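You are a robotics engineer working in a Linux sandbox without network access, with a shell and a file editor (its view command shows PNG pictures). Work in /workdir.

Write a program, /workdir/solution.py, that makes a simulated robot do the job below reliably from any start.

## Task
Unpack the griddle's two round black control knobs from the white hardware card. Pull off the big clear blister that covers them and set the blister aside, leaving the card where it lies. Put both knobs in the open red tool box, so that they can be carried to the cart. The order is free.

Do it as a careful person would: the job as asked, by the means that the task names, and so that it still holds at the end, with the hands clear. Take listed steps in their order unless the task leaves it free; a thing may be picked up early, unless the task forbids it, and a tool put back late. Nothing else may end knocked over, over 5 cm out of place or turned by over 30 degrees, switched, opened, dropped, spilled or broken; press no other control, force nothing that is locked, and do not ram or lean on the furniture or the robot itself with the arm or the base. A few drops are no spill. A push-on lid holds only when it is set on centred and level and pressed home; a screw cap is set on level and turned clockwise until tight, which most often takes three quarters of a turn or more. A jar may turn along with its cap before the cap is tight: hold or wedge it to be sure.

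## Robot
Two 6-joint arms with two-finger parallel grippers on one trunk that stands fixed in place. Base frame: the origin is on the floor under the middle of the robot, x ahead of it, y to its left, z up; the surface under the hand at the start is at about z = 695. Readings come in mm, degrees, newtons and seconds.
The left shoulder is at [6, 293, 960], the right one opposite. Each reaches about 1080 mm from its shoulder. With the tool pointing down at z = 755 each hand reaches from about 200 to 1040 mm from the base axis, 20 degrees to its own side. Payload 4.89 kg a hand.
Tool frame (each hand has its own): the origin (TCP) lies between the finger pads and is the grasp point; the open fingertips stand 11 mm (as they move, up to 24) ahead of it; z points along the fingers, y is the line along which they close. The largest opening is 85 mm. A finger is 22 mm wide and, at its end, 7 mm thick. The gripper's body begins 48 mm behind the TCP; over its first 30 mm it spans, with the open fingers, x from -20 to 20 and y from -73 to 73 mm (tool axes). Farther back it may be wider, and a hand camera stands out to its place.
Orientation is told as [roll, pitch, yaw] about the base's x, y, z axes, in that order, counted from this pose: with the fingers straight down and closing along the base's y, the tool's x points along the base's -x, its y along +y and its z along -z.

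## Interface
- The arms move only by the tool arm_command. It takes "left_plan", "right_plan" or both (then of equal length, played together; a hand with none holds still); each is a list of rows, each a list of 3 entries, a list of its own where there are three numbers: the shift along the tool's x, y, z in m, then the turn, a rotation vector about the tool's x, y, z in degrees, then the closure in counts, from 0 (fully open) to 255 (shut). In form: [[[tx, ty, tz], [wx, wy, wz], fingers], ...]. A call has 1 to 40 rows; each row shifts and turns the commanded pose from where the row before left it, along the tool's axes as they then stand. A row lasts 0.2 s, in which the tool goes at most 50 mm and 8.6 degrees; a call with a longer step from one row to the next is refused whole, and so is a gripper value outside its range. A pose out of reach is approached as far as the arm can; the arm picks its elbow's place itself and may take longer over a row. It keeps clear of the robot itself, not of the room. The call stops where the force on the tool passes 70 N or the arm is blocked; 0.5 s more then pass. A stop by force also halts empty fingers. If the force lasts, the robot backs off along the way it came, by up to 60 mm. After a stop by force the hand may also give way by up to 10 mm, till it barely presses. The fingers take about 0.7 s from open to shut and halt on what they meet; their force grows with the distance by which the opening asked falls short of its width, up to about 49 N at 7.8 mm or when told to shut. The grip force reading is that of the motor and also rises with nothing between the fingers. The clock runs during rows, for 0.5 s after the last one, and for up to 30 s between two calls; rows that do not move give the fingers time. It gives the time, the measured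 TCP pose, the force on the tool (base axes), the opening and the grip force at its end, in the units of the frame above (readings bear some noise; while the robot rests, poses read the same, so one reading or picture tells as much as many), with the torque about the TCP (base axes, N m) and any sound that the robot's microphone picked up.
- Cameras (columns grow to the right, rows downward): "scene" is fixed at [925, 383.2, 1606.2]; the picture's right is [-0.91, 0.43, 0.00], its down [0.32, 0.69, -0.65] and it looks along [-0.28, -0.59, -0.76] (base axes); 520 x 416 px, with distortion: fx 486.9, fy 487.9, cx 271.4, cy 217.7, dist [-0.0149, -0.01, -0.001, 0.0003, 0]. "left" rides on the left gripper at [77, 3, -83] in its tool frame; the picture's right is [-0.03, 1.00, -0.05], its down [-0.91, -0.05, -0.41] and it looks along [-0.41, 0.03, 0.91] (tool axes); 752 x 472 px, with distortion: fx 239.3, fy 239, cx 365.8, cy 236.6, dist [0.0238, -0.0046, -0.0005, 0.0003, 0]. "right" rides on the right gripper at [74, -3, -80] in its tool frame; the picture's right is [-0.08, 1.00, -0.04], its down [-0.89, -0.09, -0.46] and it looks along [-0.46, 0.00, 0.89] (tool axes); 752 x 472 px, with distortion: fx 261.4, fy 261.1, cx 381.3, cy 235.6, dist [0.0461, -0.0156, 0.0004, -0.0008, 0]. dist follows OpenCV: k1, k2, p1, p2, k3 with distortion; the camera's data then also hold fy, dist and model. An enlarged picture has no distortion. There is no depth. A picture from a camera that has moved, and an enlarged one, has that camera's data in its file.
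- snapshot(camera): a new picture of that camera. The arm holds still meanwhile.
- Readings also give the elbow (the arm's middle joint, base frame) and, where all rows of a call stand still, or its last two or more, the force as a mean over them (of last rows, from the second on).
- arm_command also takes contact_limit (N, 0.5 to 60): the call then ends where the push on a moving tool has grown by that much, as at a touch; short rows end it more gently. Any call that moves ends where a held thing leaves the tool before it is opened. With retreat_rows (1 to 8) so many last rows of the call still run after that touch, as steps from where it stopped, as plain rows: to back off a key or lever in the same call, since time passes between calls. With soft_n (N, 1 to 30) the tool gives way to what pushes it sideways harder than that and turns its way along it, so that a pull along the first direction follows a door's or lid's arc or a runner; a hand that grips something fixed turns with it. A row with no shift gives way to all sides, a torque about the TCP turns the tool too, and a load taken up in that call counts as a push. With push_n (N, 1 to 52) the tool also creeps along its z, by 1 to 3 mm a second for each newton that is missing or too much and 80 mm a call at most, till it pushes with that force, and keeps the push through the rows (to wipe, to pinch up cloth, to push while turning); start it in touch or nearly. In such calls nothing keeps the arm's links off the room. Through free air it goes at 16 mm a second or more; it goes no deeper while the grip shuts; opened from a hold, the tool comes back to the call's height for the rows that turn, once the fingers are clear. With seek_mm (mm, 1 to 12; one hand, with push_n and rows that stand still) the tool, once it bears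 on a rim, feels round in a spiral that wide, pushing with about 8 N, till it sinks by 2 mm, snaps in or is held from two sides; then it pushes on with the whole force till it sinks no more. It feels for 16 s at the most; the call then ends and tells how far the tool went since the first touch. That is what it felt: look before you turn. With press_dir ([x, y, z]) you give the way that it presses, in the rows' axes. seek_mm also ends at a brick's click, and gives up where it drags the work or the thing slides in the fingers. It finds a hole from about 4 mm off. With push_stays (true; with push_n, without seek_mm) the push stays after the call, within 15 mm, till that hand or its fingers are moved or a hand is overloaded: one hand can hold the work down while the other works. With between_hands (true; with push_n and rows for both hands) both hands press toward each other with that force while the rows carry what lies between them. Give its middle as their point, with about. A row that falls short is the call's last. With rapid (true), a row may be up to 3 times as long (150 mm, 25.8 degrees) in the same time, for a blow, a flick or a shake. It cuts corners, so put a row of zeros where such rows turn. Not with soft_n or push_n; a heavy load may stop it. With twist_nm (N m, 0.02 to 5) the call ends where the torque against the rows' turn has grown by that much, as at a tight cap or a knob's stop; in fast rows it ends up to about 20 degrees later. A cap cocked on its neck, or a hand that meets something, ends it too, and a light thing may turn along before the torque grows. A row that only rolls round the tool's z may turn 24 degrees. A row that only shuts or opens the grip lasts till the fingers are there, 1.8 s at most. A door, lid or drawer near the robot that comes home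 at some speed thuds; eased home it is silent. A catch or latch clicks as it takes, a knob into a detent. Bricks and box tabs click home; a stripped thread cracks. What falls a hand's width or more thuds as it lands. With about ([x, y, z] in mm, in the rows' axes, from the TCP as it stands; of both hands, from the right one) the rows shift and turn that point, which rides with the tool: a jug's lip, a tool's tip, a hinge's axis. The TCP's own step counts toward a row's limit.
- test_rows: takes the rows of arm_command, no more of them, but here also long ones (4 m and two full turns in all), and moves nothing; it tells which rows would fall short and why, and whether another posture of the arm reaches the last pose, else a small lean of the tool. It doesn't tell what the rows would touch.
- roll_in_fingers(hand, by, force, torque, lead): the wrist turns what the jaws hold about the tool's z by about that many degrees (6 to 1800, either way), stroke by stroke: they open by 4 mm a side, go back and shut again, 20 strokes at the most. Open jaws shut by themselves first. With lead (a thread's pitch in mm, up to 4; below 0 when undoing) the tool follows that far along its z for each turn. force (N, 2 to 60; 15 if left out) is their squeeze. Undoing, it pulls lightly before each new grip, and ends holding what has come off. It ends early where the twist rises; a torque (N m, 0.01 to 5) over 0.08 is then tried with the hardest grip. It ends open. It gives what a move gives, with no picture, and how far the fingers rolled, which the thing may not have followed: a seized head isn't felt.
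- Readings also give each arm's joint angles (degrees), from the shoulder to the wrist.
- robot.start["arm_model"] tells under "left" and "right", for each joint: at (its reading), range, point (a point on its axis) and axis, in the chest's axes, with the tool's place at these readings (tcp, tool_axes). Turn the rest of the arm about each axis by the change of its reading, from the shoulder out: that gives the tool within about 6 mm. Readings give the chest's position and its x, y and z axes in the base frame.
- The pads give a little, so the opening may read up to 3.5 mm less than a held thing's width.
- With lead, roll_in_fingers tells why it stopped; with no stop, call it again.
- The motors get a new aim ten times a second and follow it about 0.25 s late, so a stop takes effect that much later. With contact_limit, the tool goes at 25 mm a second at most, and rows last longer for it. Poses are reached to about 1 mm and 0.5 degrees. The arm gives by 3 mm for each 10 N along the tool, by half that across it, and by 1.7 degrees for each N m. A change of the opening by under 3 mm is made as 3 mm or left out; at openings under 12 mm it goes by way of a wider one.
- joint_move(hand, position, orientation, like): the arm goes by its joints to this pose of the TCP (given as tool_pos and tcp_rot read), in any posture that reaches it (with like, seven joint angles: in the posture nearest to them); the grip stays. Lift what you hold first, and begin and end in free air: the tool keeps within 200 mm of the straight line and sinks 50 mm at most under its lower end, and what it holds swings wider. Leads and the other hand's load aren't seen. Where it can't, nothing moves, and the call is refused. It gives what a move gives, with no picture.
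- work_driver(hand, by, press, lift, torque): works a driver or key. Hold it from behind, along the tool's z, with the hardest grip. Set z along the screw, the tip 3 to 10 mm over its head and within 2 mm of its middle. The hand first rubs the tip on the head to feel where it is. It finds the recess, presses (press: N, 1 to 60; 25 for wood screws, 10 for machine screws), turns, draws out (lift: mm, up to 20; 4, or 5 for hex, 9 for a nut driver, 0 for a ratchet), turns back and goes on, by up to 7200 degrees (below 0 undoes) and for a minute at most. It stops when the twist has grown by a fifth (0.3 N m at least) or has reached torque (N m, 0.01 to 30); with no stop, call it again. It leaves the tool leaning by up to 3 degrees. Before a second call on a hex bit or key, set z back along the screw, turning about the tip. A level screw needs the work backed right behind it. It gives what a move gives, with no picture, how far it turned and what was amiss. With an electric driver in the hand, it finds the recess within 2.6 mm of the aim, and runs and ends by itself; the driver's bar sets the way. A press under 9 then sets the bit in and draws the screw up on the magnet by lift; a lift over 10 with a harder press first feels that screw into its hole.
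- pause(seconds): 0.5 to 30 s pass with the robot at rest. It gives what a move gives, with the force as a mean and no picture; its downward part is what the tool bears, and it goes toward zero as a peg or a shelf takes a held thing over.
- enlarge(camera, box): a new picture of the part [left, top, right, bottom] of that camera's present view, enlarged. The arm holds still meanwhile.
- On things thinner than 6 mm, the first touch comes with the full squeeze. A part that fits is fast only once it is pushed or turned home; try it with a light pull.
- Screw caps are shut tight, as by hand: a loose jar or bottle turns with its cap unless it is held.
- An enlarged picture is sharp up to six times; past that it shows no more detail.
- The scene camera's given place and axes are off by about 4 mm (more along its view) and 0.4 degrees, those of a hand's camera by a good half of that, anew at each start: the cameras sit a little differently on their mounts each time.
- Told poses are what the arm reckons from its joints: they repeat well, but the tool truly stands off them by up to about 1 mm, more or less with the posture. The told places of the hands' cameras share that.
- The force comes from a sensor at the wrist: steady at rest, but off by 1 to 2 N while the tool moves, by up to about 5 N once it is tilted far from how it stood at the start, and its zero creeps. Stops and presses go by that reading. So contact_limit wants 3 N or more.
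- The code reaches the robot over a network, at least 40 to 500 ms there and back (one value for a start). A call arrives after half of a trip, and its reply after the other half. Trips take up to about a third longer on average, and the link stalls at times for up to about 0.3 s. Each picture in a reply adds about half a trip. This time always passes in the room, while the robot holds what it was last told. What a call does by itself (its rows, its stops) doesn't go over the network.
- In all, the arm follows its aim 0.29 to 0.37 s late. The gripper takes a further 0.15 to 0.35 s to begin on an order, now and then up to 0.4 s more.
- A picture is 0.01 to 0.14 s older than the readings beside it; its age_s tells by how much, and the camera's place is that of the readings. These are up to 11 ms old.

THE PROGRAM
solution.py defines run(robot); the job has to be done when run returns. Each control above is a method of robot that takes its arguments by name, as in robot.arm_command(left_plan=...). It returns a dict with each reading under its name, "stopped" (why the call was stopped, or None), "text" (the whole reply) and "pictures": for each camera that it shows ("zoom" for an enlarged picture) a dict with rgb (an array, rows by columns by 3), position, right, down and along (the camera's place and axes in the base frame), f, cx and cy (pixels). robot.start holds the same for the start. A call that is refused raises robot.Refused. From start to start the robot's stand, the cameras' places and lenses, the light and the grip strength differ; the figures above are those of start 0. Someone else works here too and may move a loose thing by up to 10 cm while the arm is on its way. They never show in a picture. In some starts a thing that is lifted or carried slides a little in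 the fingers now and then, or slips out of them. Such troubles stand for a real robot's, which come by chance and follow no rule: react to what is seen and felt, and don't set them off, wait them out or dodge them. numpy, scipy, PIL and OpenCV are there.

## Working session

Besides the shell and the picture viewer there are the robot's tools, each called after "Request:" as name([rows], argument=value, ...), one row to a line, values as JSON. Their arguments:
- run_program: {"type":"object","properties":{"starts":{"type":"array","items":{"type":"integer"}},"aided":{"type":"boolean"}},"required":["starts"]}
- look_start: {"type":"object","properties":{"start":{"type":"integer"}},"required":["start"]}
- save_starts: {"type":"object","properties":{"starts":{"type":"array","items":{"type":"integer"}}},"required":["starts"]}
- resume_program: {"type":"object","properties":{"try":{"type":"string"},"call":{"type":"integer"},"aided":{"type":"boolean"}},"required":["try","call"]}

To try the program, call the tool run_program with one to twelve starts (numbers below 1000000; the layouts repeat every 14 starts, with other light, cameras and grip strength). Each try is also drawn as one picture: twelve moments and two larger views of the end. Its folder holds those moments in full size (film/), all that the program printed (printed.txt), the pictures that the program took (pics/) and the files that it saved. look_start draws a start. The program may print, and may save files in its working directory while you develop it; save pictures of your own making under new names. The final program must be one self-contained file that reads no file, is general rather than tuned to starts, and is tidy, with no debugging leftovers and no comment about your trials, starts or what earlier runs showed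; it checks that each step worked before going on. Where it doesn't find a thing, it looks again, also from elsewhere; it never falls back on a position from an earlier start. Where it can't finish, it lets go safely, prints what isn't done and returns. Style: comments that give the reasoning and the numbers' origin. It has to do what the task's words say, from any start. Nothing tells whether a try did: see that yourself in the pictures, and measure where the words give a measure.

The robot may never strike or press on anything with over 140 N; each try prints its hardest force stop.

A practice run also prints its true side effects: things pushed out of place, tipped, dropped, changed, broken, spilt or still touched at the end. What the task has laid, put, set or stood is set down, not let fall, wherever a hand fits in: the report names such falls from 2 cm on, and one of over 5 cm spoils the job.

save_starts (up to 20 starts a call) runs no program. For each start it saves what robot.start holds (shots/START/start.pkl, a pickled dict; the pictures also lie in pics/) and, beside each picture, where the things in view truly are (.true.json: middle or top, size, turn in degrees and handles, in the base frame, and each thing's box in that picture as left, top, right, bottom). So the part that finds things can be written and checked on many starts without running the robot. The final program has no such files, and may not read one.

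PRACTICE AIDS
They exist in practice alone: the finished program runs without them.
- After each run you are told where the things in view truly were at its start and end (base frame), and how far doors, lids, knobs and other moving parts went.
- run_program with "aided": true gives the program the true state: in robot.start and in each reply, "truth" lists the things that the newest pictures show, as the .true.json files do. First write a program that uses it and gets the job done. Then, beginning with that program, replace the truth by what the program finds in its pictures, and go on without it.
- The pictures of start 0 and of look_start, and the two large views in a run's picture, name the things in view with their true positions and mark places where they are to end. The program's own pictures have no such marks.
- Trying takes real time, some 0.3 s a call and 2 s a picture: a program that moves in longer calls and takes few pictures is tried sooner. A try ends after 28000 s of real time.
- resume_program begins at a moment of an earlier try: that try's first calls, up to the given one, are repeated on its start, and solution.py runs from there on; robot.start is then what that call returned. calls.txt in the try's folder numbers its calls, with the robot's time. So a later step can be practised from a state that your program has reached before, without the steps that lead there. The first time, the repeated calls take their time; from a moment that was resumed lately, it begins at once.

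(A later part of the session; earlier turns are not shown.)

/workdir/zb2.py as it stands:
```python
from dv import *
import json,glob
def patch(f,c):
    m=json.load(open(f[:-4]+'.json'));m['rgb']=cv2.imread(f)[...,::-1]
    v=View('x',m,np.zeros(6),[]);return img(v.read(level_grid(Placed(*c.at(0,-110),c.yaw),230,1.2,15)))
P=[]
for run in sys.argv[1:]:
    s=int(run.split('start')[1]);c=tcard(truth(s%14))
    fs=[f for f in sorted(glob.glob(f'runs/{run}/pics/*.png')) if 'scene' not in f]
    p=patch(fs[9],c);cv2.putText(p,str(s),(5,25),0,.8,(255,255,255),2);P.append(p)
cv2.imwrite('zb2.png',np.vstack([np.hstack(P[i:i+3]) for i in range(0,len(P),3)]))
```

View /workdir/zb2.png

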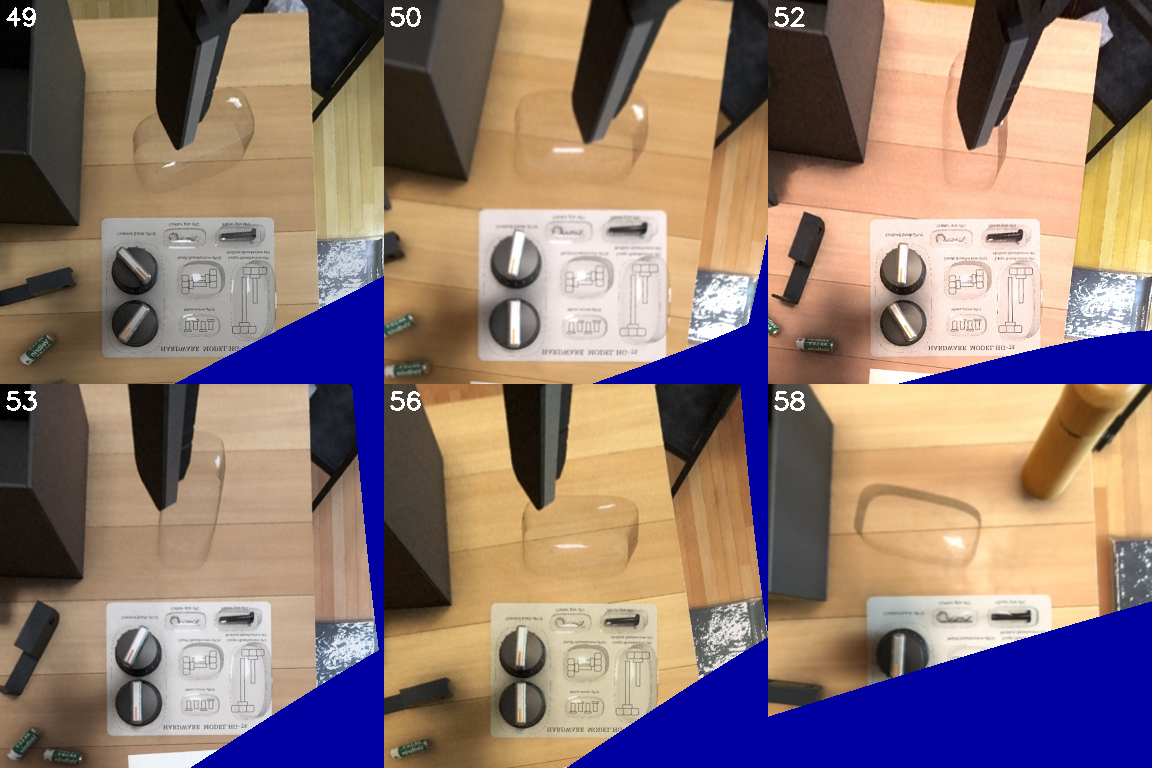

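View /workdir/runs/029_start58/film.png

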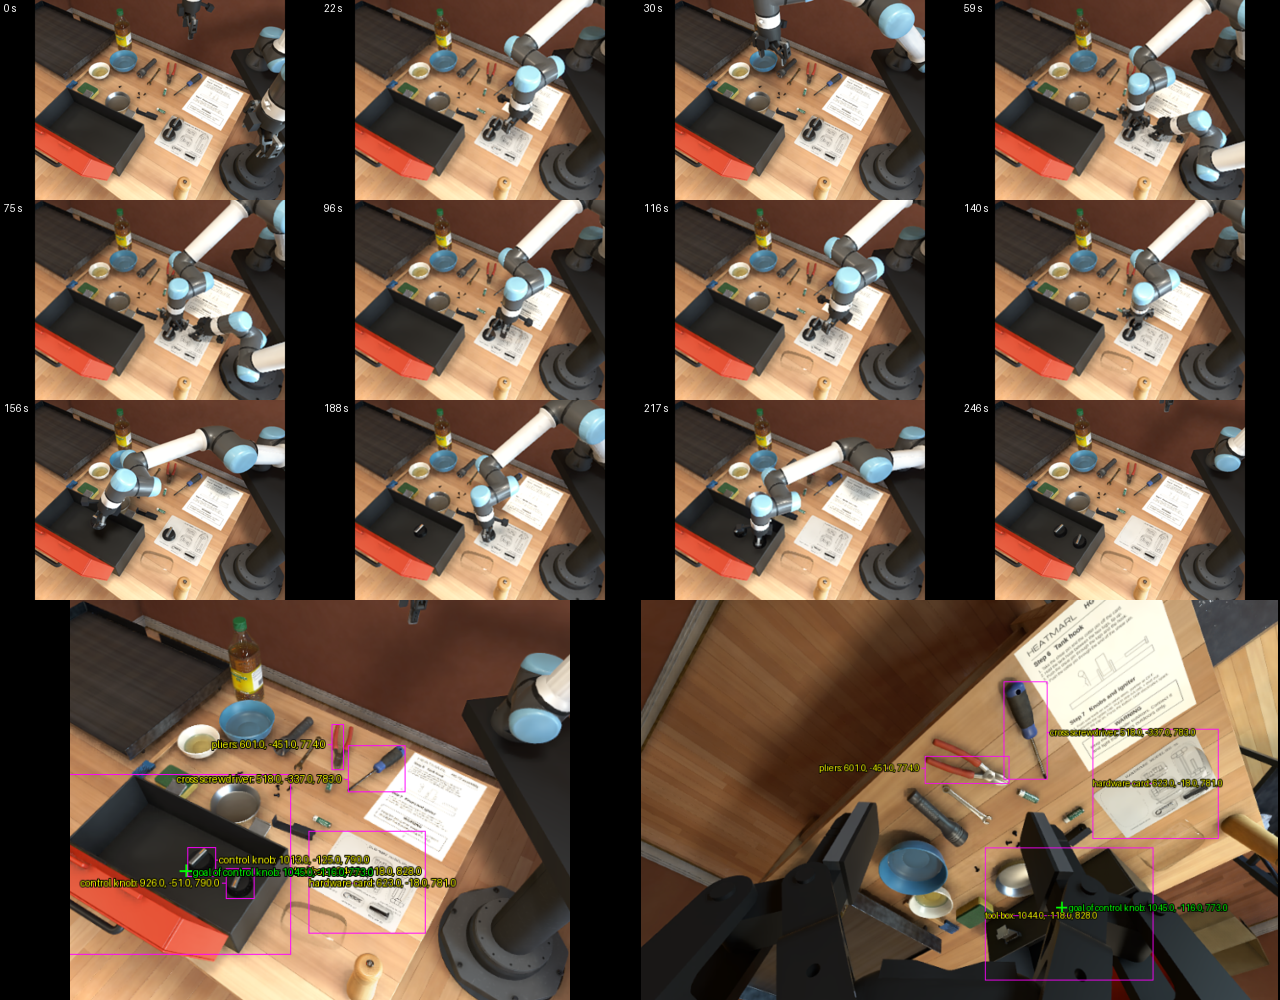

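Request:
run_program(starts=[59,60,61,62,63,64,65,66,67,68,69,70])

```text
start 59: the program ran to its end; ended at 234 s after 105 calls; force stops 0; side effects: none; picture: runs/030_start59/film.png
truly, at the start (base frame, mm): hardware card middle [637.0, -22.0, 806.0], turned 140.0 degrees; control knob middle [661.0, -111.0, 812.0], turned 153.0 degrees; tool box middle [1039.0, -144.0, 856.0], turned -42.0 degrees; control knob middle [717.0, -55.0, 812.0], turned 152.0 degrees; cross screwdriver middle [551.0, -360.0, 806.0], turned 24.0 degrees; pliers middle [591.0, -425.0, 798.0], turned 26.0 degrees; salt mill middle [762.0, -458.0, 885.0], turned -65.0 degrees; penlight battery middle [662.0, -257.0, 797.0], turned 7.0 degrees; spanner middle [656.0, -439.0, 793.0], turned 42.0 degrees; instruction sheet middle [407.0, -198.0, 790.0], its own corners [[593.0, -198.0, 790.0], [454.0, -18.0, 790.0], [221.0, -198.0, 790.0], [361.0, -378.0, 790.0]], 100% lying open; shear pin blister middle [629.0, 78.0, 801.0], turned 140.0 degrees; shear pin middle [632.0, 77.0, 797.0], turned -42.0 degrees; penlight battery middle [742.0, -268.0, 797.0], turned 6.0 degrees; torch middle [650.0, -562.0, 812.0], turned 41.0 degrees; shelf screw middle [758.0, -348.0, 794.0], turned 115.0 degrees; shelf screw middle [787.0, -361.0, 794.0], turned 180.0 degrees
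truly, at the end (base frame, mm): hardware card middle [638.0, -23.0, 806.0], turned 140.0 degrees; control knob middle [932.0, -50.0, 815.0], turned 42.0 degrees; tool box middle [1039.0, -144.0, 856.0], turned -42.0 degrees; control knob middle [1013.0, -113.0, 815.0], turned -88.0 degrees; cross screwdriver middle [551.0, -360.0, 806.0], turned 24.0 degrees; pliers middle [591.0, -425.0, 798.0], turned 26.0 degrees; torch middle [650.0, -562.0, 812.0], turned 41.0 degrees
truly, parts that move: sprung leg of the cotter pin turns from 0 (shut) to 12 (open) degrees: -0 at the start, -0 to -0 on the way, -0 at the end; left tool box latch turns from 0 (shut) to 80 (open) degrees: 80 at the start, 80 to 80 on the way, 80 at the end; right tool box latch turns from 0 (shut) to 80 (open) degrees: 80 at the start, 80 to 80 on the way, 80 at the end; tool box lid turns from 0 (shut) to 105 (open) degrees: 105 at the start, 105 to 105 on the way, 105 at the end
Done: the blister lies aside and both knobs are in the tool box.

start 60: the program ran to its end; ended at 227 s after 104 calls; force stops 0; side effects: none; picture: runs/030_start60/film.png
truly, at the start (base frame, mm): hardware card middle [602.0, 36.0, 796.0], turned 136.0 degrees; control knob middle [619.0, -49.0, 802.0], turned 136.0 degrees; tool box middle [1011.0, 15.0, 850.0], turned -44.0 degrees; control knob middle [668.0, 1.0, 802.0], turned 140.0 degrees; salt mill middle [658.0, 338.0, 875.0], turned 1.0 degrees; shear pin blister middle [601.0, 131.0, 791.0], turned 136.0 degrees; shear pin middle [603.0, 130.0, 787.0], turned -46.0 degrees; cotter pin blister middle [652.0, 80.0, 785.0], turned 136.0 degrees; sprung leg of the cotter pin middle [652.0, 81.0, 782.0], turned to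 -0.0 degrees (shut 0.0, open 12.0); cotter pin middle [653.0, 80.0, 782.0], turned -13.0 degrees; knob blister middle [644.0, -24.0, 805.0], turned 136.0 degrees; lid middle [785.0, 345.0, 880.0], turned 161.0 degrees; left tool box latch middle [839.0, -6.0, 880.0], turned to 80.0 degrees (shut 0.0, open 80.0); spice jar middle [785.0, 345.0, 833.0], turned 161.0 degrees
truly, at the end (base frame, mm): hardware card middle [603.0, 35.0, 796.0], turned 136.0 degrees; control knob middle [972.0, 28.0, 805.0], turned -115.0 degrees; tool box middle [1011.0, 15.0, 850.0], turned -44.0 degrees; control knob middle [930.0, 99.0, 805.0], turned -90.0 degrees; salt mill middle [658.0, 338.0, 875.0], turned 1.0 degrees; cross screwdriver middle [535.0, -318.0, 796.0], turned 64.0 degrees
truly, parts that move: sprung leg of the cotter pin turns from 0 (shut) to 12 (open) degrees: -0 at the start, -0 to -0 on the way, -0 at the end; left tool box latch turns from 0 (shut) to 80 (open) degrees: 80 at the start, 80 to 80 on the way, 80 at the end; right tool box latch turns from 0 (shut) to 80 (open) degrees: 80 at the start, 80 to 80 on the way, 80 at the end; tool box lid turns from 0 (shut) to 105 (open) degrees: 105 at the start, 105 to 105 on the way, 105 at the end
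Done: the blister lies aside and both knobs are in the tool box.

start 61: the program ran to its end; ended at 236 s after 105 calls; force stops 0; side effects: none; picture: runs/030_start61/film.png
truly, at the start (base frame, mm): hardware card middle [495.0, -435.0, 744.0], turned 89.0 degrees; control knob middle [448.0, -502.0, 749.0], turned 52.0 degrees; tool box middle [758.0, -735.0, 789.0], turned -85.0 degrees; control knob middle [514.0, -503.0, 749.0], turned 93.0 degrees; knob blister middle [481.0, -502.0, 752.0], turned 89.0 degrees; instruction sheet middle [238.0, -430.0, 729.0], its own corners [[377.0, -529.0, 729.0], [369.0, -319.0, 729.0], [98.0, -330.0, 729.0], [106.0, -540.0, 729.0]], 100% lying open; cotter pin blister middle [558.0, -440.0, 734.0], turned 89.0 degrees; left tool box latch middle [624.0, -640.0, 815.0], turned to 80.0 degrees (shut 0.0, open 80.0); cotter pin middle [559.0, -441.0, 731.0], turned -72.0 degrees; sprung leg of the cotter pin middle [558.0, -439.0, 731.0], turned to -0.0 degrees (shut 0.0, open 12.0); shear pin blister middle [559.0, -372.0, 739.0], turned 89.0 degrees; tank hook middle [533.0, -610.0, 742.0], turned 11.0 degrees; penlight battery middle [352.0, -680.0, 736.0], turned -9.0 degrees; shear pin middle [561.0, -374.0, 735.0], turned -92.0 degrees; cross screwdriver middle [207.0, -613.0, 744.0], turned -11.0 degrees; penlight battery middle [437.0, -684.0, 736.0], turned 46.0 degrees
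truly, at the end (base frame, mm): hardware card middle [497.0, -436.0, 744.0], turned 89.0 degrees; control knob middle [754.0, -711.0, 752.0], turned 149.0 degrees; tool box middle [758.0, -735.0, 789.0], turned -85.0 degrees; control knob middle [746.0, -627.0, 752.0], turned 130.0 degrees; left tool box latch middle [624.0, -640.0, 815.0], turned to 80.0 degrees (shut 0.0, open 80.0); cotter pin blister middle [560.0, -442.0, 734.0], turned 89.0 degrees; cotter pin middle [561.0, -442.0, 731.0], turned -95.0 degrees; sprung leg of the cotter pin middle [560.0, -440.0, 731.0], turned to -0.0 degrees (shut 0.0, open 12.0); tank hook middle [533.0, -610.0, 742.0], turned 11.0 degrees; shear pin blister middle [561.0, -373.0, 739.0], turned 89.0 degrees; shear pin middle [562.0, -375.0, 735.0], turned -92.0 degrees; knob blister middle [657.0, -436.0, 751.0], turned 179.0 degrees; penlight battery middle [437.0, -684.0, 736.0], turned 46.0 degrees; penlight battery middle [352.0, -680.0, 736.0], turned -9.0 degrees
truly, parts that move: left tool box latch turns from 0 (shut) to 80 (open) degrees: 80 at the start, 80 to 80 on the way, 80 at the end; sprung leg of the cotter pin turns from 0 (shut) to 12 (open) degrees: -0 at the start, -0 to -0 on the way, -0 at the end; tool box lid turns from 0 (shut) to 105 (open) degrees: 105 at the start, 105 to 105 on the way, 105 at the end; right tool box latch turns from 0 (shut) to 80 (open) degrees: 80 at the start, 80 to 80 on the way, 80 at the end; right bench drawer slides from 0 (shut) to 321 (open) mm: 0 at the start, 0 to 0 on the way, 0 at the end; middle bench drawer slides from 0 (shut) to 321 (open) mm: 0 at the start, 0 to 0 on the way, 0 at the end
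Done: the blister lies aside and both knobs are in the tool box.

start 62: the program ran to its end; ended at 228 s after 108 calls; force stops 0; side effects: none; picture: runs/030_start62/film.png
truly, at the start (base frame, mm): hardware card middle [440.0, 450.0, 777.0], turned -171.0 degrees; control knob middle [516.0, 414.0, 784.0], turned 180.0 degrees; tool box middle [761.0, 743.0, 829.0], turned -1.0 degrees; control knob middle [505.0, 481.0, 784.0], turned -167.0 degrees; left tool box latch middle [640.0, 616.0, 858.0], turned to 80.0 degrees (shut 0.0, open 80.0); knob blister middle [511.0, 448.0, 786.0], turned -171.0 degrees; cotter pin blister middle [435.0, 515.0, 767.0], turned -171.0 degrees; cotter pin middle [435.0, 516.0, 764.0], turned 39.0 degrees; sprung leg of the cotter pin middle [433.0, 515.0, 764.0], turned to -0.0 degrees (shut 0.0, open 12.0); dish soap middle [302.0, 728.0, 879.0], turned -176.0 degrees; shear pin blister middle [365.0, 504.0, 773.0], turned -171.0 degrees; shear pin middle [367.0, 506.0, 769.0], turned 7.0 degrees; tank hook middle [655.0, 476.0, 776.0], turned 124.0 degrees; penlight battery middle [616.0, 402.0, 769.0], turned 113.0 degrees; cross screwdriver middle [595.0, 170.0, 777.0], turned 107.0 degrees
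truly, at the end (base frame, mm): hardware card middle [440.0, 453.0, 777.0], turned -171.0 degrees; control knob middle [744.0, 742.0, 787.0], turned 40.0 degrees; tool box middle [761.0, 743.0, 829.0], turned -1.0 degrees; control knob middle [635.0, 743.0, 787.0], turned 33.0 degrees; left tool box latch middle [640.0, 616.0, 858.0], turned to 80.0 degrees (shut 0.0, open 80.0); knob blister middle [412.0, 617.0, 785.0], turned -91.0 degrees; shear pin blister middle [365.0, 507.0, 773.0], turned -171.0 degrees; shear pin middle [367.0, 508.0, 769.0], turned 7.0 degrees; dish soap middle [302.0, 728.0, 879.0], turned -176.0 degrees; penlight battery middle [616.0, 402.0, 769.0], turned 113.0 degrees; tank hook middle [655.0, 476.0, 776.0], turned 124.0 degrees
truly, parts that move: left tool box latch turns from 0 (shut) to 80 (open) degrees: 80 at the start, 80 to 80 on the way, 80 at the end; sprung leg of the cotter pin turns from 0 (shut) to 12 (open) degrees: -0 at the start, -0 to -0 on the way, -0 at the end; tool box lid turns from 0 (shut) to 105 (open) degrees: 105 at the start, 105 to 105 on the way, 105 at the end; right tool box latch turns from 0 (shut) to 80 (open) degrees: 80 at the start, 80 to 80 on the way, 80 at the end
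Done: the blister lies aside and both knobs are in the tool box.

start 63: the program ran to its end; ended at 225 s after 105 calls; force stops 0; side effects: none; picture: runs/030_start63/film.png
truly, at the start (base frame, mm): hardware card middle [594.0, -9.0, 721.0], turned 137.0 degrees; control knob middle [612.0, -89.0, 727.0], turned 173.0 degrees; tool box middle [956.0, -95.0, 768.0], turned -40.0 degrees; control knob middle [657.0, -41.0, 727.0], turned 94.0 degrees; shear pin blister middle [590.0, 81.0, 716.0], turned 137.0 degrees; shear pin middle [593.0, 80.0, 713.0], turned -44.0 degrees; cotter pin blister middle [640.0, 34.0, 712.0], turned 137.0 degrees; cross screwdriver middle [473.0, -320.0, 721.0], turned 56.0 degrees; sprung leg of the cotter pin middle [640.0, 35.0, 709.0], turned to -0.0 degrees (shut 0.0, open 12.0); cotter pin middle [641.0, 34.0, 709.0], turned -25.0 degrees; pliers middle [605.0, -329.0, 715.0], turned 32.0 degrees; lid middle [777.0, -382.0, 797.0], turned 118.0 degrees; spanner middle [614.0, -433.0, 710.0], turned 67.0 degrees; knob blister middle [634.0, -65.0, 729.0], turned 137.0 degrees; penlight battery middle [633.0, -230.0, 713.0], turned 26.0 degrees; torch middle [683.0, -474.0, 728.0], turned 72.0 degrees
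truly, at the end (base frame, mm): hardware card middle [595.0, -10.0, 721.0], turned 137.0 degrees; control knob middle [878.0, -31.0, 730.0], turned -85.0 degrees; tool box middle [956.0, -95.0, 768.0], turned -40.0 degrees; control knob middle [944.0, -87.0, 730.0], turned -78.0 degrees; cross screwdriver middle [473.0, -320.0, 721.0], turned 56.0 degrees; spanner middle [614.0, -433.0, 710.0], turned 67.0 degrees; pliers middle [605.0, -329.0, 715.0], turned 32.0 degrees
truly, parts that move: sprung leg of the cotter pin turns from 0 (shut) to 12 (open) degrees: -0 at the start, -0 to -0 on the way, -0 at the end; left tool box latch turns from 0 (shut) to 80 (open) degrees: 80 at the start, 80 to 80 on the way, 80 at the end; right tool box latch turns from 0 (shut) to 80 (open) degrees: 80 at the start, 80 to 80 on the way, 80 at the end; tool box lid turns from 0 (shut) to 105 (open) degrees: 105 at the start, 105 to 105 on the way, 105 at the end
Done: the blister lies aside and both knobs are in the tool box.

start 64: the program ran to its end; ended at 250 s after 110 calls; force stops 0; side effects: none; picture: runs/030_start64/film.png
truly, at the start (base frame, mm): hardware card middle [586.0, 43.0, 792.0], turned 132.0 degrees; control knob middle [598.0, -45.0, 799.0], turned 132.0 degrees; tool box middle [1015.0, -6.0, 839.0], turned -37.0 degrees; control knob middle [654.0, 7.0, 799.0], turned 142.0 degrees; lid middle [703.0, -247.0, 875.0], turned -138.0 degrees; shear pin blister middle [590.0, 140.0, 787.0], turned 132.0 degrees; shear pin middle [593.0, 139.0, 783.0], turned -49.0 degrees; instruction sheet middle [401.0, -167.0, 777.0], its own corners [[583.0, -136.0, 777.0], [417.0, 16.0, 777.0], [220.0, -198.0, 777.0], [386.0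, -350.0, 777.0]], 100% lying open
truly, at the end (base frame, mm): hardware card middle [587.0, 45.0, 792.0], turned 132.0 degrees; control knob middle [907.0, 20.0, 801.0], turned -141.0 degrees; tool box middle [1015.0, -6.0, 839.0], turned -37.0 degrees; control knob middle [967.0, 99.0, 801.0], turned -167.0 degrees; pliers middle [600.0, -368.0, 784.0], turned 70.0 degrees; cross screwdriver middle [553.0, -275.0, 793.0], turned 82.0 degrees
truly, parts that move: sprung leg of the cotter pin turns from 0 (shut) to 12 (open) degrees: -0 at the start, -0 to -0 on the way, -0 at the end; left tool box latch turns from 0 (shut) to 80 (open) degrees: 80 at the start, 80 to 80 on the way, 80 at the end; right tool box latch turns from 0 (shut) to 80 (open) degrees: 80 at the start, 80 to 80 on the way, 80 at the end; tool box lid turns from 0 (shut) to 105 (open) degrees: 105 at the start, 105 to 105 on the way, 105 at the end
Done: the blister lies aside and both knobs are in the tool box.

start 65: the program ran to its end; ended at 245 s after 108 calls; force stops 0; side effects: none; picture: runs/030_start65/film.png
truly, at the start (base frame, mm): hardware card middle [476.0, 476.0, 800.0], turned -169.0 degrees; control knob middle [557.0, 442.0, 807.0], turned -169.0 degrees; tool box middle [818.0, 742.0, 856.0], turned -3.0 degrees; control knob middle [543.0, 511.0, 807.0], turned -121.0 degrees; salt mill middle [328.0, 687.0, 881.0], turned -12.0 degrees; instruction sheet middle [443.0, 184.0, 784.0], its own corners [[562.0, 331.0, 785.0], [330.0, 335.0, 785.0], [325.0, 36.0, 784.0], [556.0, 32.0, 784.0]], 100% lying open; shear pin blister middle [396.0, 529.0, 795.0], turned -169.0 degrees; shear pin middle [398.0, 530.0, 791.0], turned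 10.0 degrees
truly, at the end (base frame, mm): hardware card middle [476.0, 477.0, 800.0], turned -168.0 degrees; control knob middle [801.0, 737.0, 810.0], turned 117.0 degrees; tool box middle [818.0, 742.0, 856.0], turned -3.0 degrees; control knob middle [705.0, 741.0, 810.0], turned 68.0 degrees; salt mill middle [328.0, 687.0, 881.0], turned -12.0 degrees; cotter pin blister middle [468.0, 544.0, 790.0], turned -168.0 degrees; shear pin middle [398.0, 531.0, 792.0], turned 10.0 degrees; sprung leg of the cotter pin middle [466.0, 544.0, 786.0], turned to -0.0 degrees (shut 0.0, open 12.0); cotter pin middle [468.0, 545.0, 786.0], turned 7.0 degrees; left tool box latch middle [697.0, 614.0, 887.0], turned to 80.0 degrees (shut 0.0, open 80.0); knob blister middle [484.0, 692.0, 809.0], turned 172.0 degrees
truly, parts that move: sprung leg of the cotter pin turns from 0 (shut) to 12 (open) degrees: -0 at the start, -0 to -0 on the way, -0 at the end; left tool box latch turns from 0 (shut) to 80 (open) degrees: 80 at the start, 80 to 80 on the way, 80 at the end; tool box lid turns from 0 (shut) to 105 (open) degrees: 105 at the start, 105 to 105 on the way, 105 at the end; right tool box latch turns from 0 (shut) to 80 (open) degrees: 80 at the start, 80 to 80 on the way, 80 at the end
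Done: the blister lies aside and both knobs are in the tool box.

start 66: the program ran to its end; ended at 244 s after 105 calls; force stops 0; side effects: none; picture: runs/030_start66/film.png
truly, at the start (base frame, mm): hardware card middle [579.0, 13.0, 719.0], turned 129.0 degrees; control knob middle [585.0, -67.0, 724.0], turned 96.0 degrees; tool box middle [988.0, -47.0, 768.0], turned -43.0 degrees; control knob middle [635.0, -27.0, 724.0], turned 133.0 degrees; cross screwdriver middle [518.0, -248.0, 719.0], turned 53.0 degrees; salt mill middle [774.0, -326.0, 789.0], turned -176.0 degrees; penlight battery middle [635.0, -170.0, 711.0], turned 42.0 degrees; pliers middle [598.0, -318.0, 712.0], turned 47.0 degrees; penlight battery middle [698.0, -202.0, 711.0], turned 84.0 degrees; knob blister middle [610.0, -47.0, 727.0], turned 129.0 degrees; shelf screw middle [728.0, -255.0, 709.0], turned 121.0 degrees; spanner middle [640.0, -369.0, 707.0], turned 51.0 degrees; tank hook middle [726.0, -117.0, 717.0], turned 59.0 degrees; shelf screw middle [754.0, -264.0, 709.0], turned -174.0 degrees; shelf screw middle [761.0, -241.0, 709.0], turned 66.0 degrees; left tool box latch middle [824.0, -57.0, 796.0], turned to 80.0 degrees (shut 0.0, open 80.0)
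truly, at the end (base frame, mm): hardware card middle [580.0, 13.0, 719.0], turned 129.0 degrees; control knob middle [899.0, 26.0, 727.0], turned -85.0 degrees; tool box middle [988.0, -47.0, 768.0], turned -43.0 degrees; control knob middle [979.0, -19.0, 727.0], turned -29.0 degrees; lid middle [786.0, -617.0, 969.0], turned 136.0 degrees
truly, parts that move: left tool box latch turns from 0 (shut) to 80 (open) degrees: 80 at the start, 80 to 80 on the way, 80 at the end; sprung leg of the cotter pin turns from 0 (shut) to 12 (open) degrees: -0 at the start, -0 to -0 on the way, -0 at the end; right tool box latch turns from 0 (shut) to 80 (open) degrees: 80 at the start, 80 to 80 on the way, 80 at the end; tool box lid turns from 0 (shut) to 105 (open) degrees: 105 at the start, 105 to 105 on the way, 105 at the end; right bench drawer slides from 0 (shut) to 310 (open) mm: 0 at the start, 0 to 0 on the way, 0 at the end
Done: the blister lies aside and both knobs are in the tool box.

start 67: the program ran to its end; ended at 267 s after 103 calls; force stops 0; side effects: none; picture: runs/030_start67/film.png
truly, at the start (base frame, mm): hardware card middle [586.0, 7.0, 705.0], turned 141.0 degrees; control knob middle [608.0, -66.0, 711.0], turned 141.0 degrees; tool box middle [969.0, -26.0, 751.0], turned -37.0 degrees; control knob middle [647.0, -19.0, 711.0], turned 168.0 degrees; lid middle [826.0, -591.0, 929.0], turned 140.0 degrees; salt mill middle [802.0, -319.0, 776.0], turned 2.0 degrees; shear pin blister middle [576.0, 91.0, 700.0], turned 141.0 degrees; shear pin middle [579.0, 91.0, 697.0], turned -41.0 degrees; torch middle [681.0, -442.0, 712.0], turned 31.0 degrees; pliers middle [628.0, -313.0, 698.0], turned 51.0 degrees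; spanner middle [662.0, -372.0, 694.0], turned 49.0 degrees; cross screwdriver middle [567.0, -289.0, 707.0], turned 41.0 degrees; cotter pin blister middle [626.0, 50.0, 696.0], turned 141.0 degrees; sprung leg of the cotter pin middle [626.0, 51.0, 693.0], turned to -0.0 degrees (shut 0.0, open 12.0); cotter pin middle [627.0, 51.0, 693.0], turned -19.0 degrees; sunflower oil bottle middle [826.0, -591.0, 813.0], turned 140.0 degrees
truly, at the end (base frame, mm): hardware card middle [586.0, 6.0, 705.0], turned 141.0 degrees; control knob middle [883.0, 28.0, 714.0], turned -97.0 degrees; tool box middle [969.0, -26.0, 751.0], turned -37.0 degrees; control knob middle [979.0, -7.0, 714.0], turned -4.0 degrees; lid middle [826.0, -591.0, 929.0], turned 140.0 degrees; cross screwdriver middle [567.0, -289.0, 707.0], turned 41.0 degrees
truly, parts that move: sprung leg of the cotter pin turns from 0 (shut) to 12 (open) degrees: -0 at the start, -0 to -0 on the way, -0 at the end; left tool box latch turns from 0 (shut) to 80 (open) degrees: 80 at the start, 80 to 80 on the way, 80 at the end; right tool box latch turns from 0 (shut) to 80 (open) degrees: 80 at the start, 80 to 80 on the way, 80 at the end; tool box lid turns from 0 (shut) to 105 (open) degrees: 105 at the start, 105 to 105 on the way, 105 at the end
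Done: the blister lies aside and both knobs are in the tool box.

start 68: the program ran to its end; ended at 243 s after 108 calls; force stops 0; side effects: none; picture: runs/030_start68/film.png
truly, at the start (base frame, mm): hardware card middle [461.0, 456.0, 820.0], turned 167.0 degrees; control knob middle [523.0, 391.0, 827.0], turned 167.0 degrees; tool box middle [828.0, 685.0, 871.0], turned 7.0 degrees; control knob middle [539.0, 461.0, 827.0], turned 171.0 degrees; shear pin blister middle [408.0, 539.0, 815.0], turned 167.0 degrees; shear pin middle [411.0, 540.0, 811.0], turned -14.0 degrees; lid middle [430.0, 800.0, 905.0], turned -37.0 degrees; cotter pin blister middle [482.0, 523.0, 809.0], turned 167.0 degrees; sprung leg of the cotter pin middle [480.0, 523.0, 806.0], turned to -0.0 degrees (shut 0.0, open 12.0); cotter pin middle [482.0, 524.0, 806.0], turned 15.0 degrees; knob blister middle [531.0, 426.0, 829.0], turned 167.0 degrees; spice jar middle [430.0, 800.0, 858.0], turned -37.0 degrees; instruction sheet middle [446.0, 162.0, 804.0], its own corners [[567.0, 308.0, 804.0], [336.0, 316.0, 805.0], [325.0, 17.0, 804.0], [557.0, 9.0, 804.0]], 100% lying open; left tool box latch middle [721.0, 531.0, 900.0], turned to 80.0 degrees (shut 0.0, open 80.0)
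truly, at the end (base frame, mm): hardware card middle [461.0, 458.0, 820.0], turned 167.0 degrees; control knob middle [688.0, 646.0, 830.0], turned -73.0 degrees; tool box middle [828.0, 685.0, 871.0], turned 7.0 degrees; control knob middle [791.0, 689.0, 830.0], turned 86.0 degrees; shear pin blister middle [408.0, 542.0, 815.0], turned 167.0 degrees; knob blister middle [496.0, 623.0, 827.0], turned -103.0 degrees; cotter pin blister middle [482.0, 525.0, 809.0], turned 167.0 degrees; shear pin middle [412.0, 542.0, 811.0], turned -15.0 degrees; sprung leg of the cotter pin middle [481.0, 525.0, 806.0], turned to -0.0 degrees (shut 0.0, open 12.0); cotter pin middle [483.0, 525.0, 806.0], turned -17.0 degrees; left tool box latch middle [721.0, 531.0, 900.0], turned to 80.0 degrees (shut 0.0, open 80.0); lid middle [430.0, 800.0, 905.0], turned -37.0 degrees
truly, parts that move: sprung leg of the cotter pin turns from 0 (shut) to 12 (open) degrees: -0 at the start, -0 to -0 on the way, -0 at the end; left tool box latch turns from 0 (shut) to 80 (open) degrees: 80 at the start, 80 to 80 on the way, 80 at the end; tool box lid turns from 0 (shut) to 105 (open) degrees: 105 at the start, 105 to 105 on the way, 105 at the end; right tool box latch turns from 0 (shut) to 80 (open) degrees: 80 at the start, 80 to 80 on the way, 80 at the end
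Done: the blister lies aside and both knobs are in the tool box.

start 69: the program ran to its end; ended at 249 s after 106 calls; force stops 0; side effects: none; picture: runs/030_start69/film.png
truly, at the start (base frame, mm): hardware card middle [459.0, 466.0, 798.0], turned 178.0 degrees; control knob middle [526.0, 407.0, 805.0], turned 123.0 degrees; tool box middle [827.0, 718.0, 856.0], turned -1.0 degrees; control knob middle [535.0, 485.0, 805.0], turned -178.0 degrees; shear pin blister middle [391.0, 538.0, 793.0], turned 178.0 degrees; knob blister middle [533.0, 449.0, 807.0], turned 178.0 degrees; shear pin middle [393.0, 540.0, 790.0], turned -3.0 degrees; cotter pin blister middle [467.0, 535.0, 788.0], turned 178.0 degrees; sprung leg of the cotter pin middle [465.0, 536.0, 785.0], turned to -0.0 degrees (shut 0.0, open 12.0); cotter pin middle [467.0, 536.0, 785.0], turned 24.0 degrees; salt shaker middle [528.0, 679.0, 830.0], turned -59.0 degrees; left tool box latch middle [705.0, 585.0, 887.0], turned to 80.0 degrees (shut 0.0, open 80.0)
truly, at the end (base frame, mm): hardware card middle [459.0, 467.0, 798.0], turned 178.0 degrees; control knob middle [697.0, 714.0, 809.0], turned -127.0 degrees; tool box middle [827.0, 718.0, 856.0], turned -1.0 degrees; control knob middle [819.0, 716.0, 809.0], turned 43.0 degrees; shear pin middle [393.0, 540.0, 790.0], turned -3.0 degrees; left tool box latch middle [705.0, 585.0, 887.0], turned to 80.0 degrees (shut 0.0, open 80.0); knob blister middle [408.0, 669.0, 806.0], turned 168.0 degrees; salt shaker middle [528.0, 679.0, 830.0], turned -59.0 degrees
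truly, parts that move: sprung leg of the cotter pin turns from 0 (shut) to 12 (open) degrees: -0 at the start, -0 to -0 on the way, -0 at the end; left tool box latch turns from 0 (shut) to 80 (open) degrees: 80 at the start, 80 to 80 on the way, 80 at the end; tool box lid turns from 0 (shut) to 105 (open) degrees: 105 at the start, 105 to 105 on the way, 105 at the end; right tool box latch turns from 0 (shut) to 80 (open) degrees: 80 at the start, 80 to 80 on the way, 80 at the end
Done: the blister lies aside and both knobs are in the tool box.

start 70: the program ran to its end; ended at 210 s after 104 calls; force stops 0; side effects: none; picture: runs/030_start70/film.png
truly, at the start (base frame, mm): hardware card middle [590.0, -81.0, 710.0], turned 138.0 degrees; control knob middle [608.0, -156.0, 715.0], turned 138.0 degrees; tool box middle [959.0, -199.0, 760.0], turned -46.0 degrees; control knob middle [650.0, -110.0, 715.0], turned 142.0 degrees; cross screwdriver middle [453.0, -359.0, 709.0], turned 27.0 degrees; penlight battery middle [599.0, -309.0, 702.0], turned 7.0 degrees; instruction sheet middle [385.0, -222.0, 696.0], its own corners [[551.0, -225.0, 696.0], [429.0, -62.0, 696.0], [219.0, -220.0, 695.0], [341.0, -383.0, 695.0]], 100% lying open; shear pin blister middle [585.0, 4.0, 705.0], turned 138.0 degrees; knob blister middle [629.0, -133.0, 718.0], turned 138.0 degrees; shear pin middle [588.0, 3.0, 701.0], turned -44.0 degrees; lid middle [714.0, -456.0, 784.0], turned 66.0 degrees; pliers middle [537.0, -427.0, 703.0], turned 32.0 degrees; penlight battery middle [673.0, -289.0, 702.0], turned 30.0 degrees; cotter pin blister middle [633.0, -40.0, 700.0], turned 138.0 degrees; left tool box latch middle [799.0, -203.0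, 788.0], turned to 80.0 degrees (shut 0.0, open 80.0)
truly, at the end (base frame, mm): hardware card middle [592.0, -82.0, 710.0], turned 138.0 degrees; control knob middle [899.0, -129.0, 718.0], turned 41.0 degrees; tool box middle [959.0, -199.0, 760.0], turned -46.0 degrees; control knob middle [950.0, -190.0, 718.0], turned 80.0 degrees; lid middle [711.0, -728.0, 945.0], turned 129.0 degrees; pliers middle [537.0, -427.0, 703.0], turned 32.0 degrees; cross screwdriver middle [453.0, -359.0, 709.0], turned 27.0 degrees; lid middle [714.0, -456.0, 784.0], turned 66.0 degrees; torch middle [596.0, -548.0, 715.0], turned 19.0 degrees; spanner middle [610.0, -449.0, 698.0], turned 50.0 degrees
truly, parts that move: left tool box latch turns from 0 (shut) to 80 (open) degrees: 80 at the start, 80 to 80 on the way, 80 at the end; sprung leg of the cotter pin turns from 0 (shut) to 12 (open) degrees: -0 at the start, -0 to -0 on the way, -0 at the end; tool box lid turns from 0 (shut) to 105 (open) degrees: 105 at the start, 105 to 105 on the way, 105 at the end; right tool box latch turns from 0 (shut) to 80 (open) degrees: 80 at the start, 80 to 80 on the way, 80 at the end; right bench drawer slides from 0 (shut) to 311 (open) mm: 0 at the start, 0 to 0 on the way, 0 at the end
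Done: the blister lies aside and both knobs are in the tool box.
```

```bash
cd /workdir; python zb2.py 030_start{59,60,63,64,66,67,70,61,69}; cmp solution.py runs/030_start70/solution.py && cmp solution.py runs/028_start41/solution.py && echo same; grep -n -i -E 'open\(|pickle|truth|dbg|DEBUG|start [0-9]|trial|earlier run|TODO' solution.py; grep -n 'print(' solution.py; grep -L '^Done' runs/0{28,29,30}_*/printed.txt; grep -c 'Trying' runs/0{28,29,30}_*/printed.txt | grep -v ':0'
```

```text
same
1390:                print(f'Trying again: {trouble}.')
1533:                print(f'Trying again: {trouble}.')
1577:        print('Done: the blister lies aside and both knobs are in the tool box.')
1579:        print(f'Not done: {trouble}.')
runs/029_start58/printed.txt:2
```

View /workdir/zb2.png

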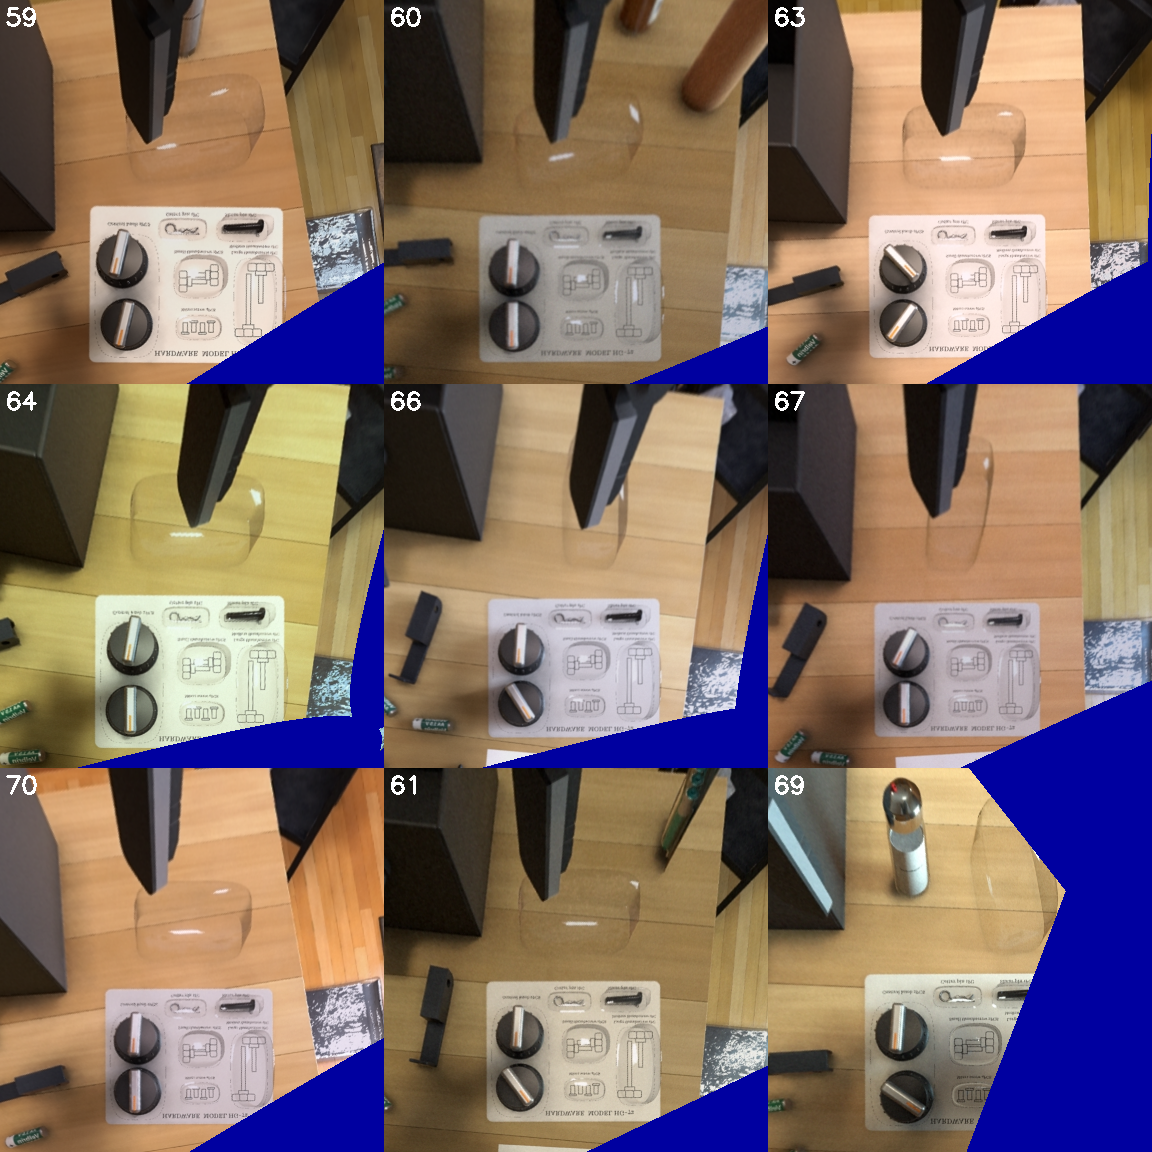

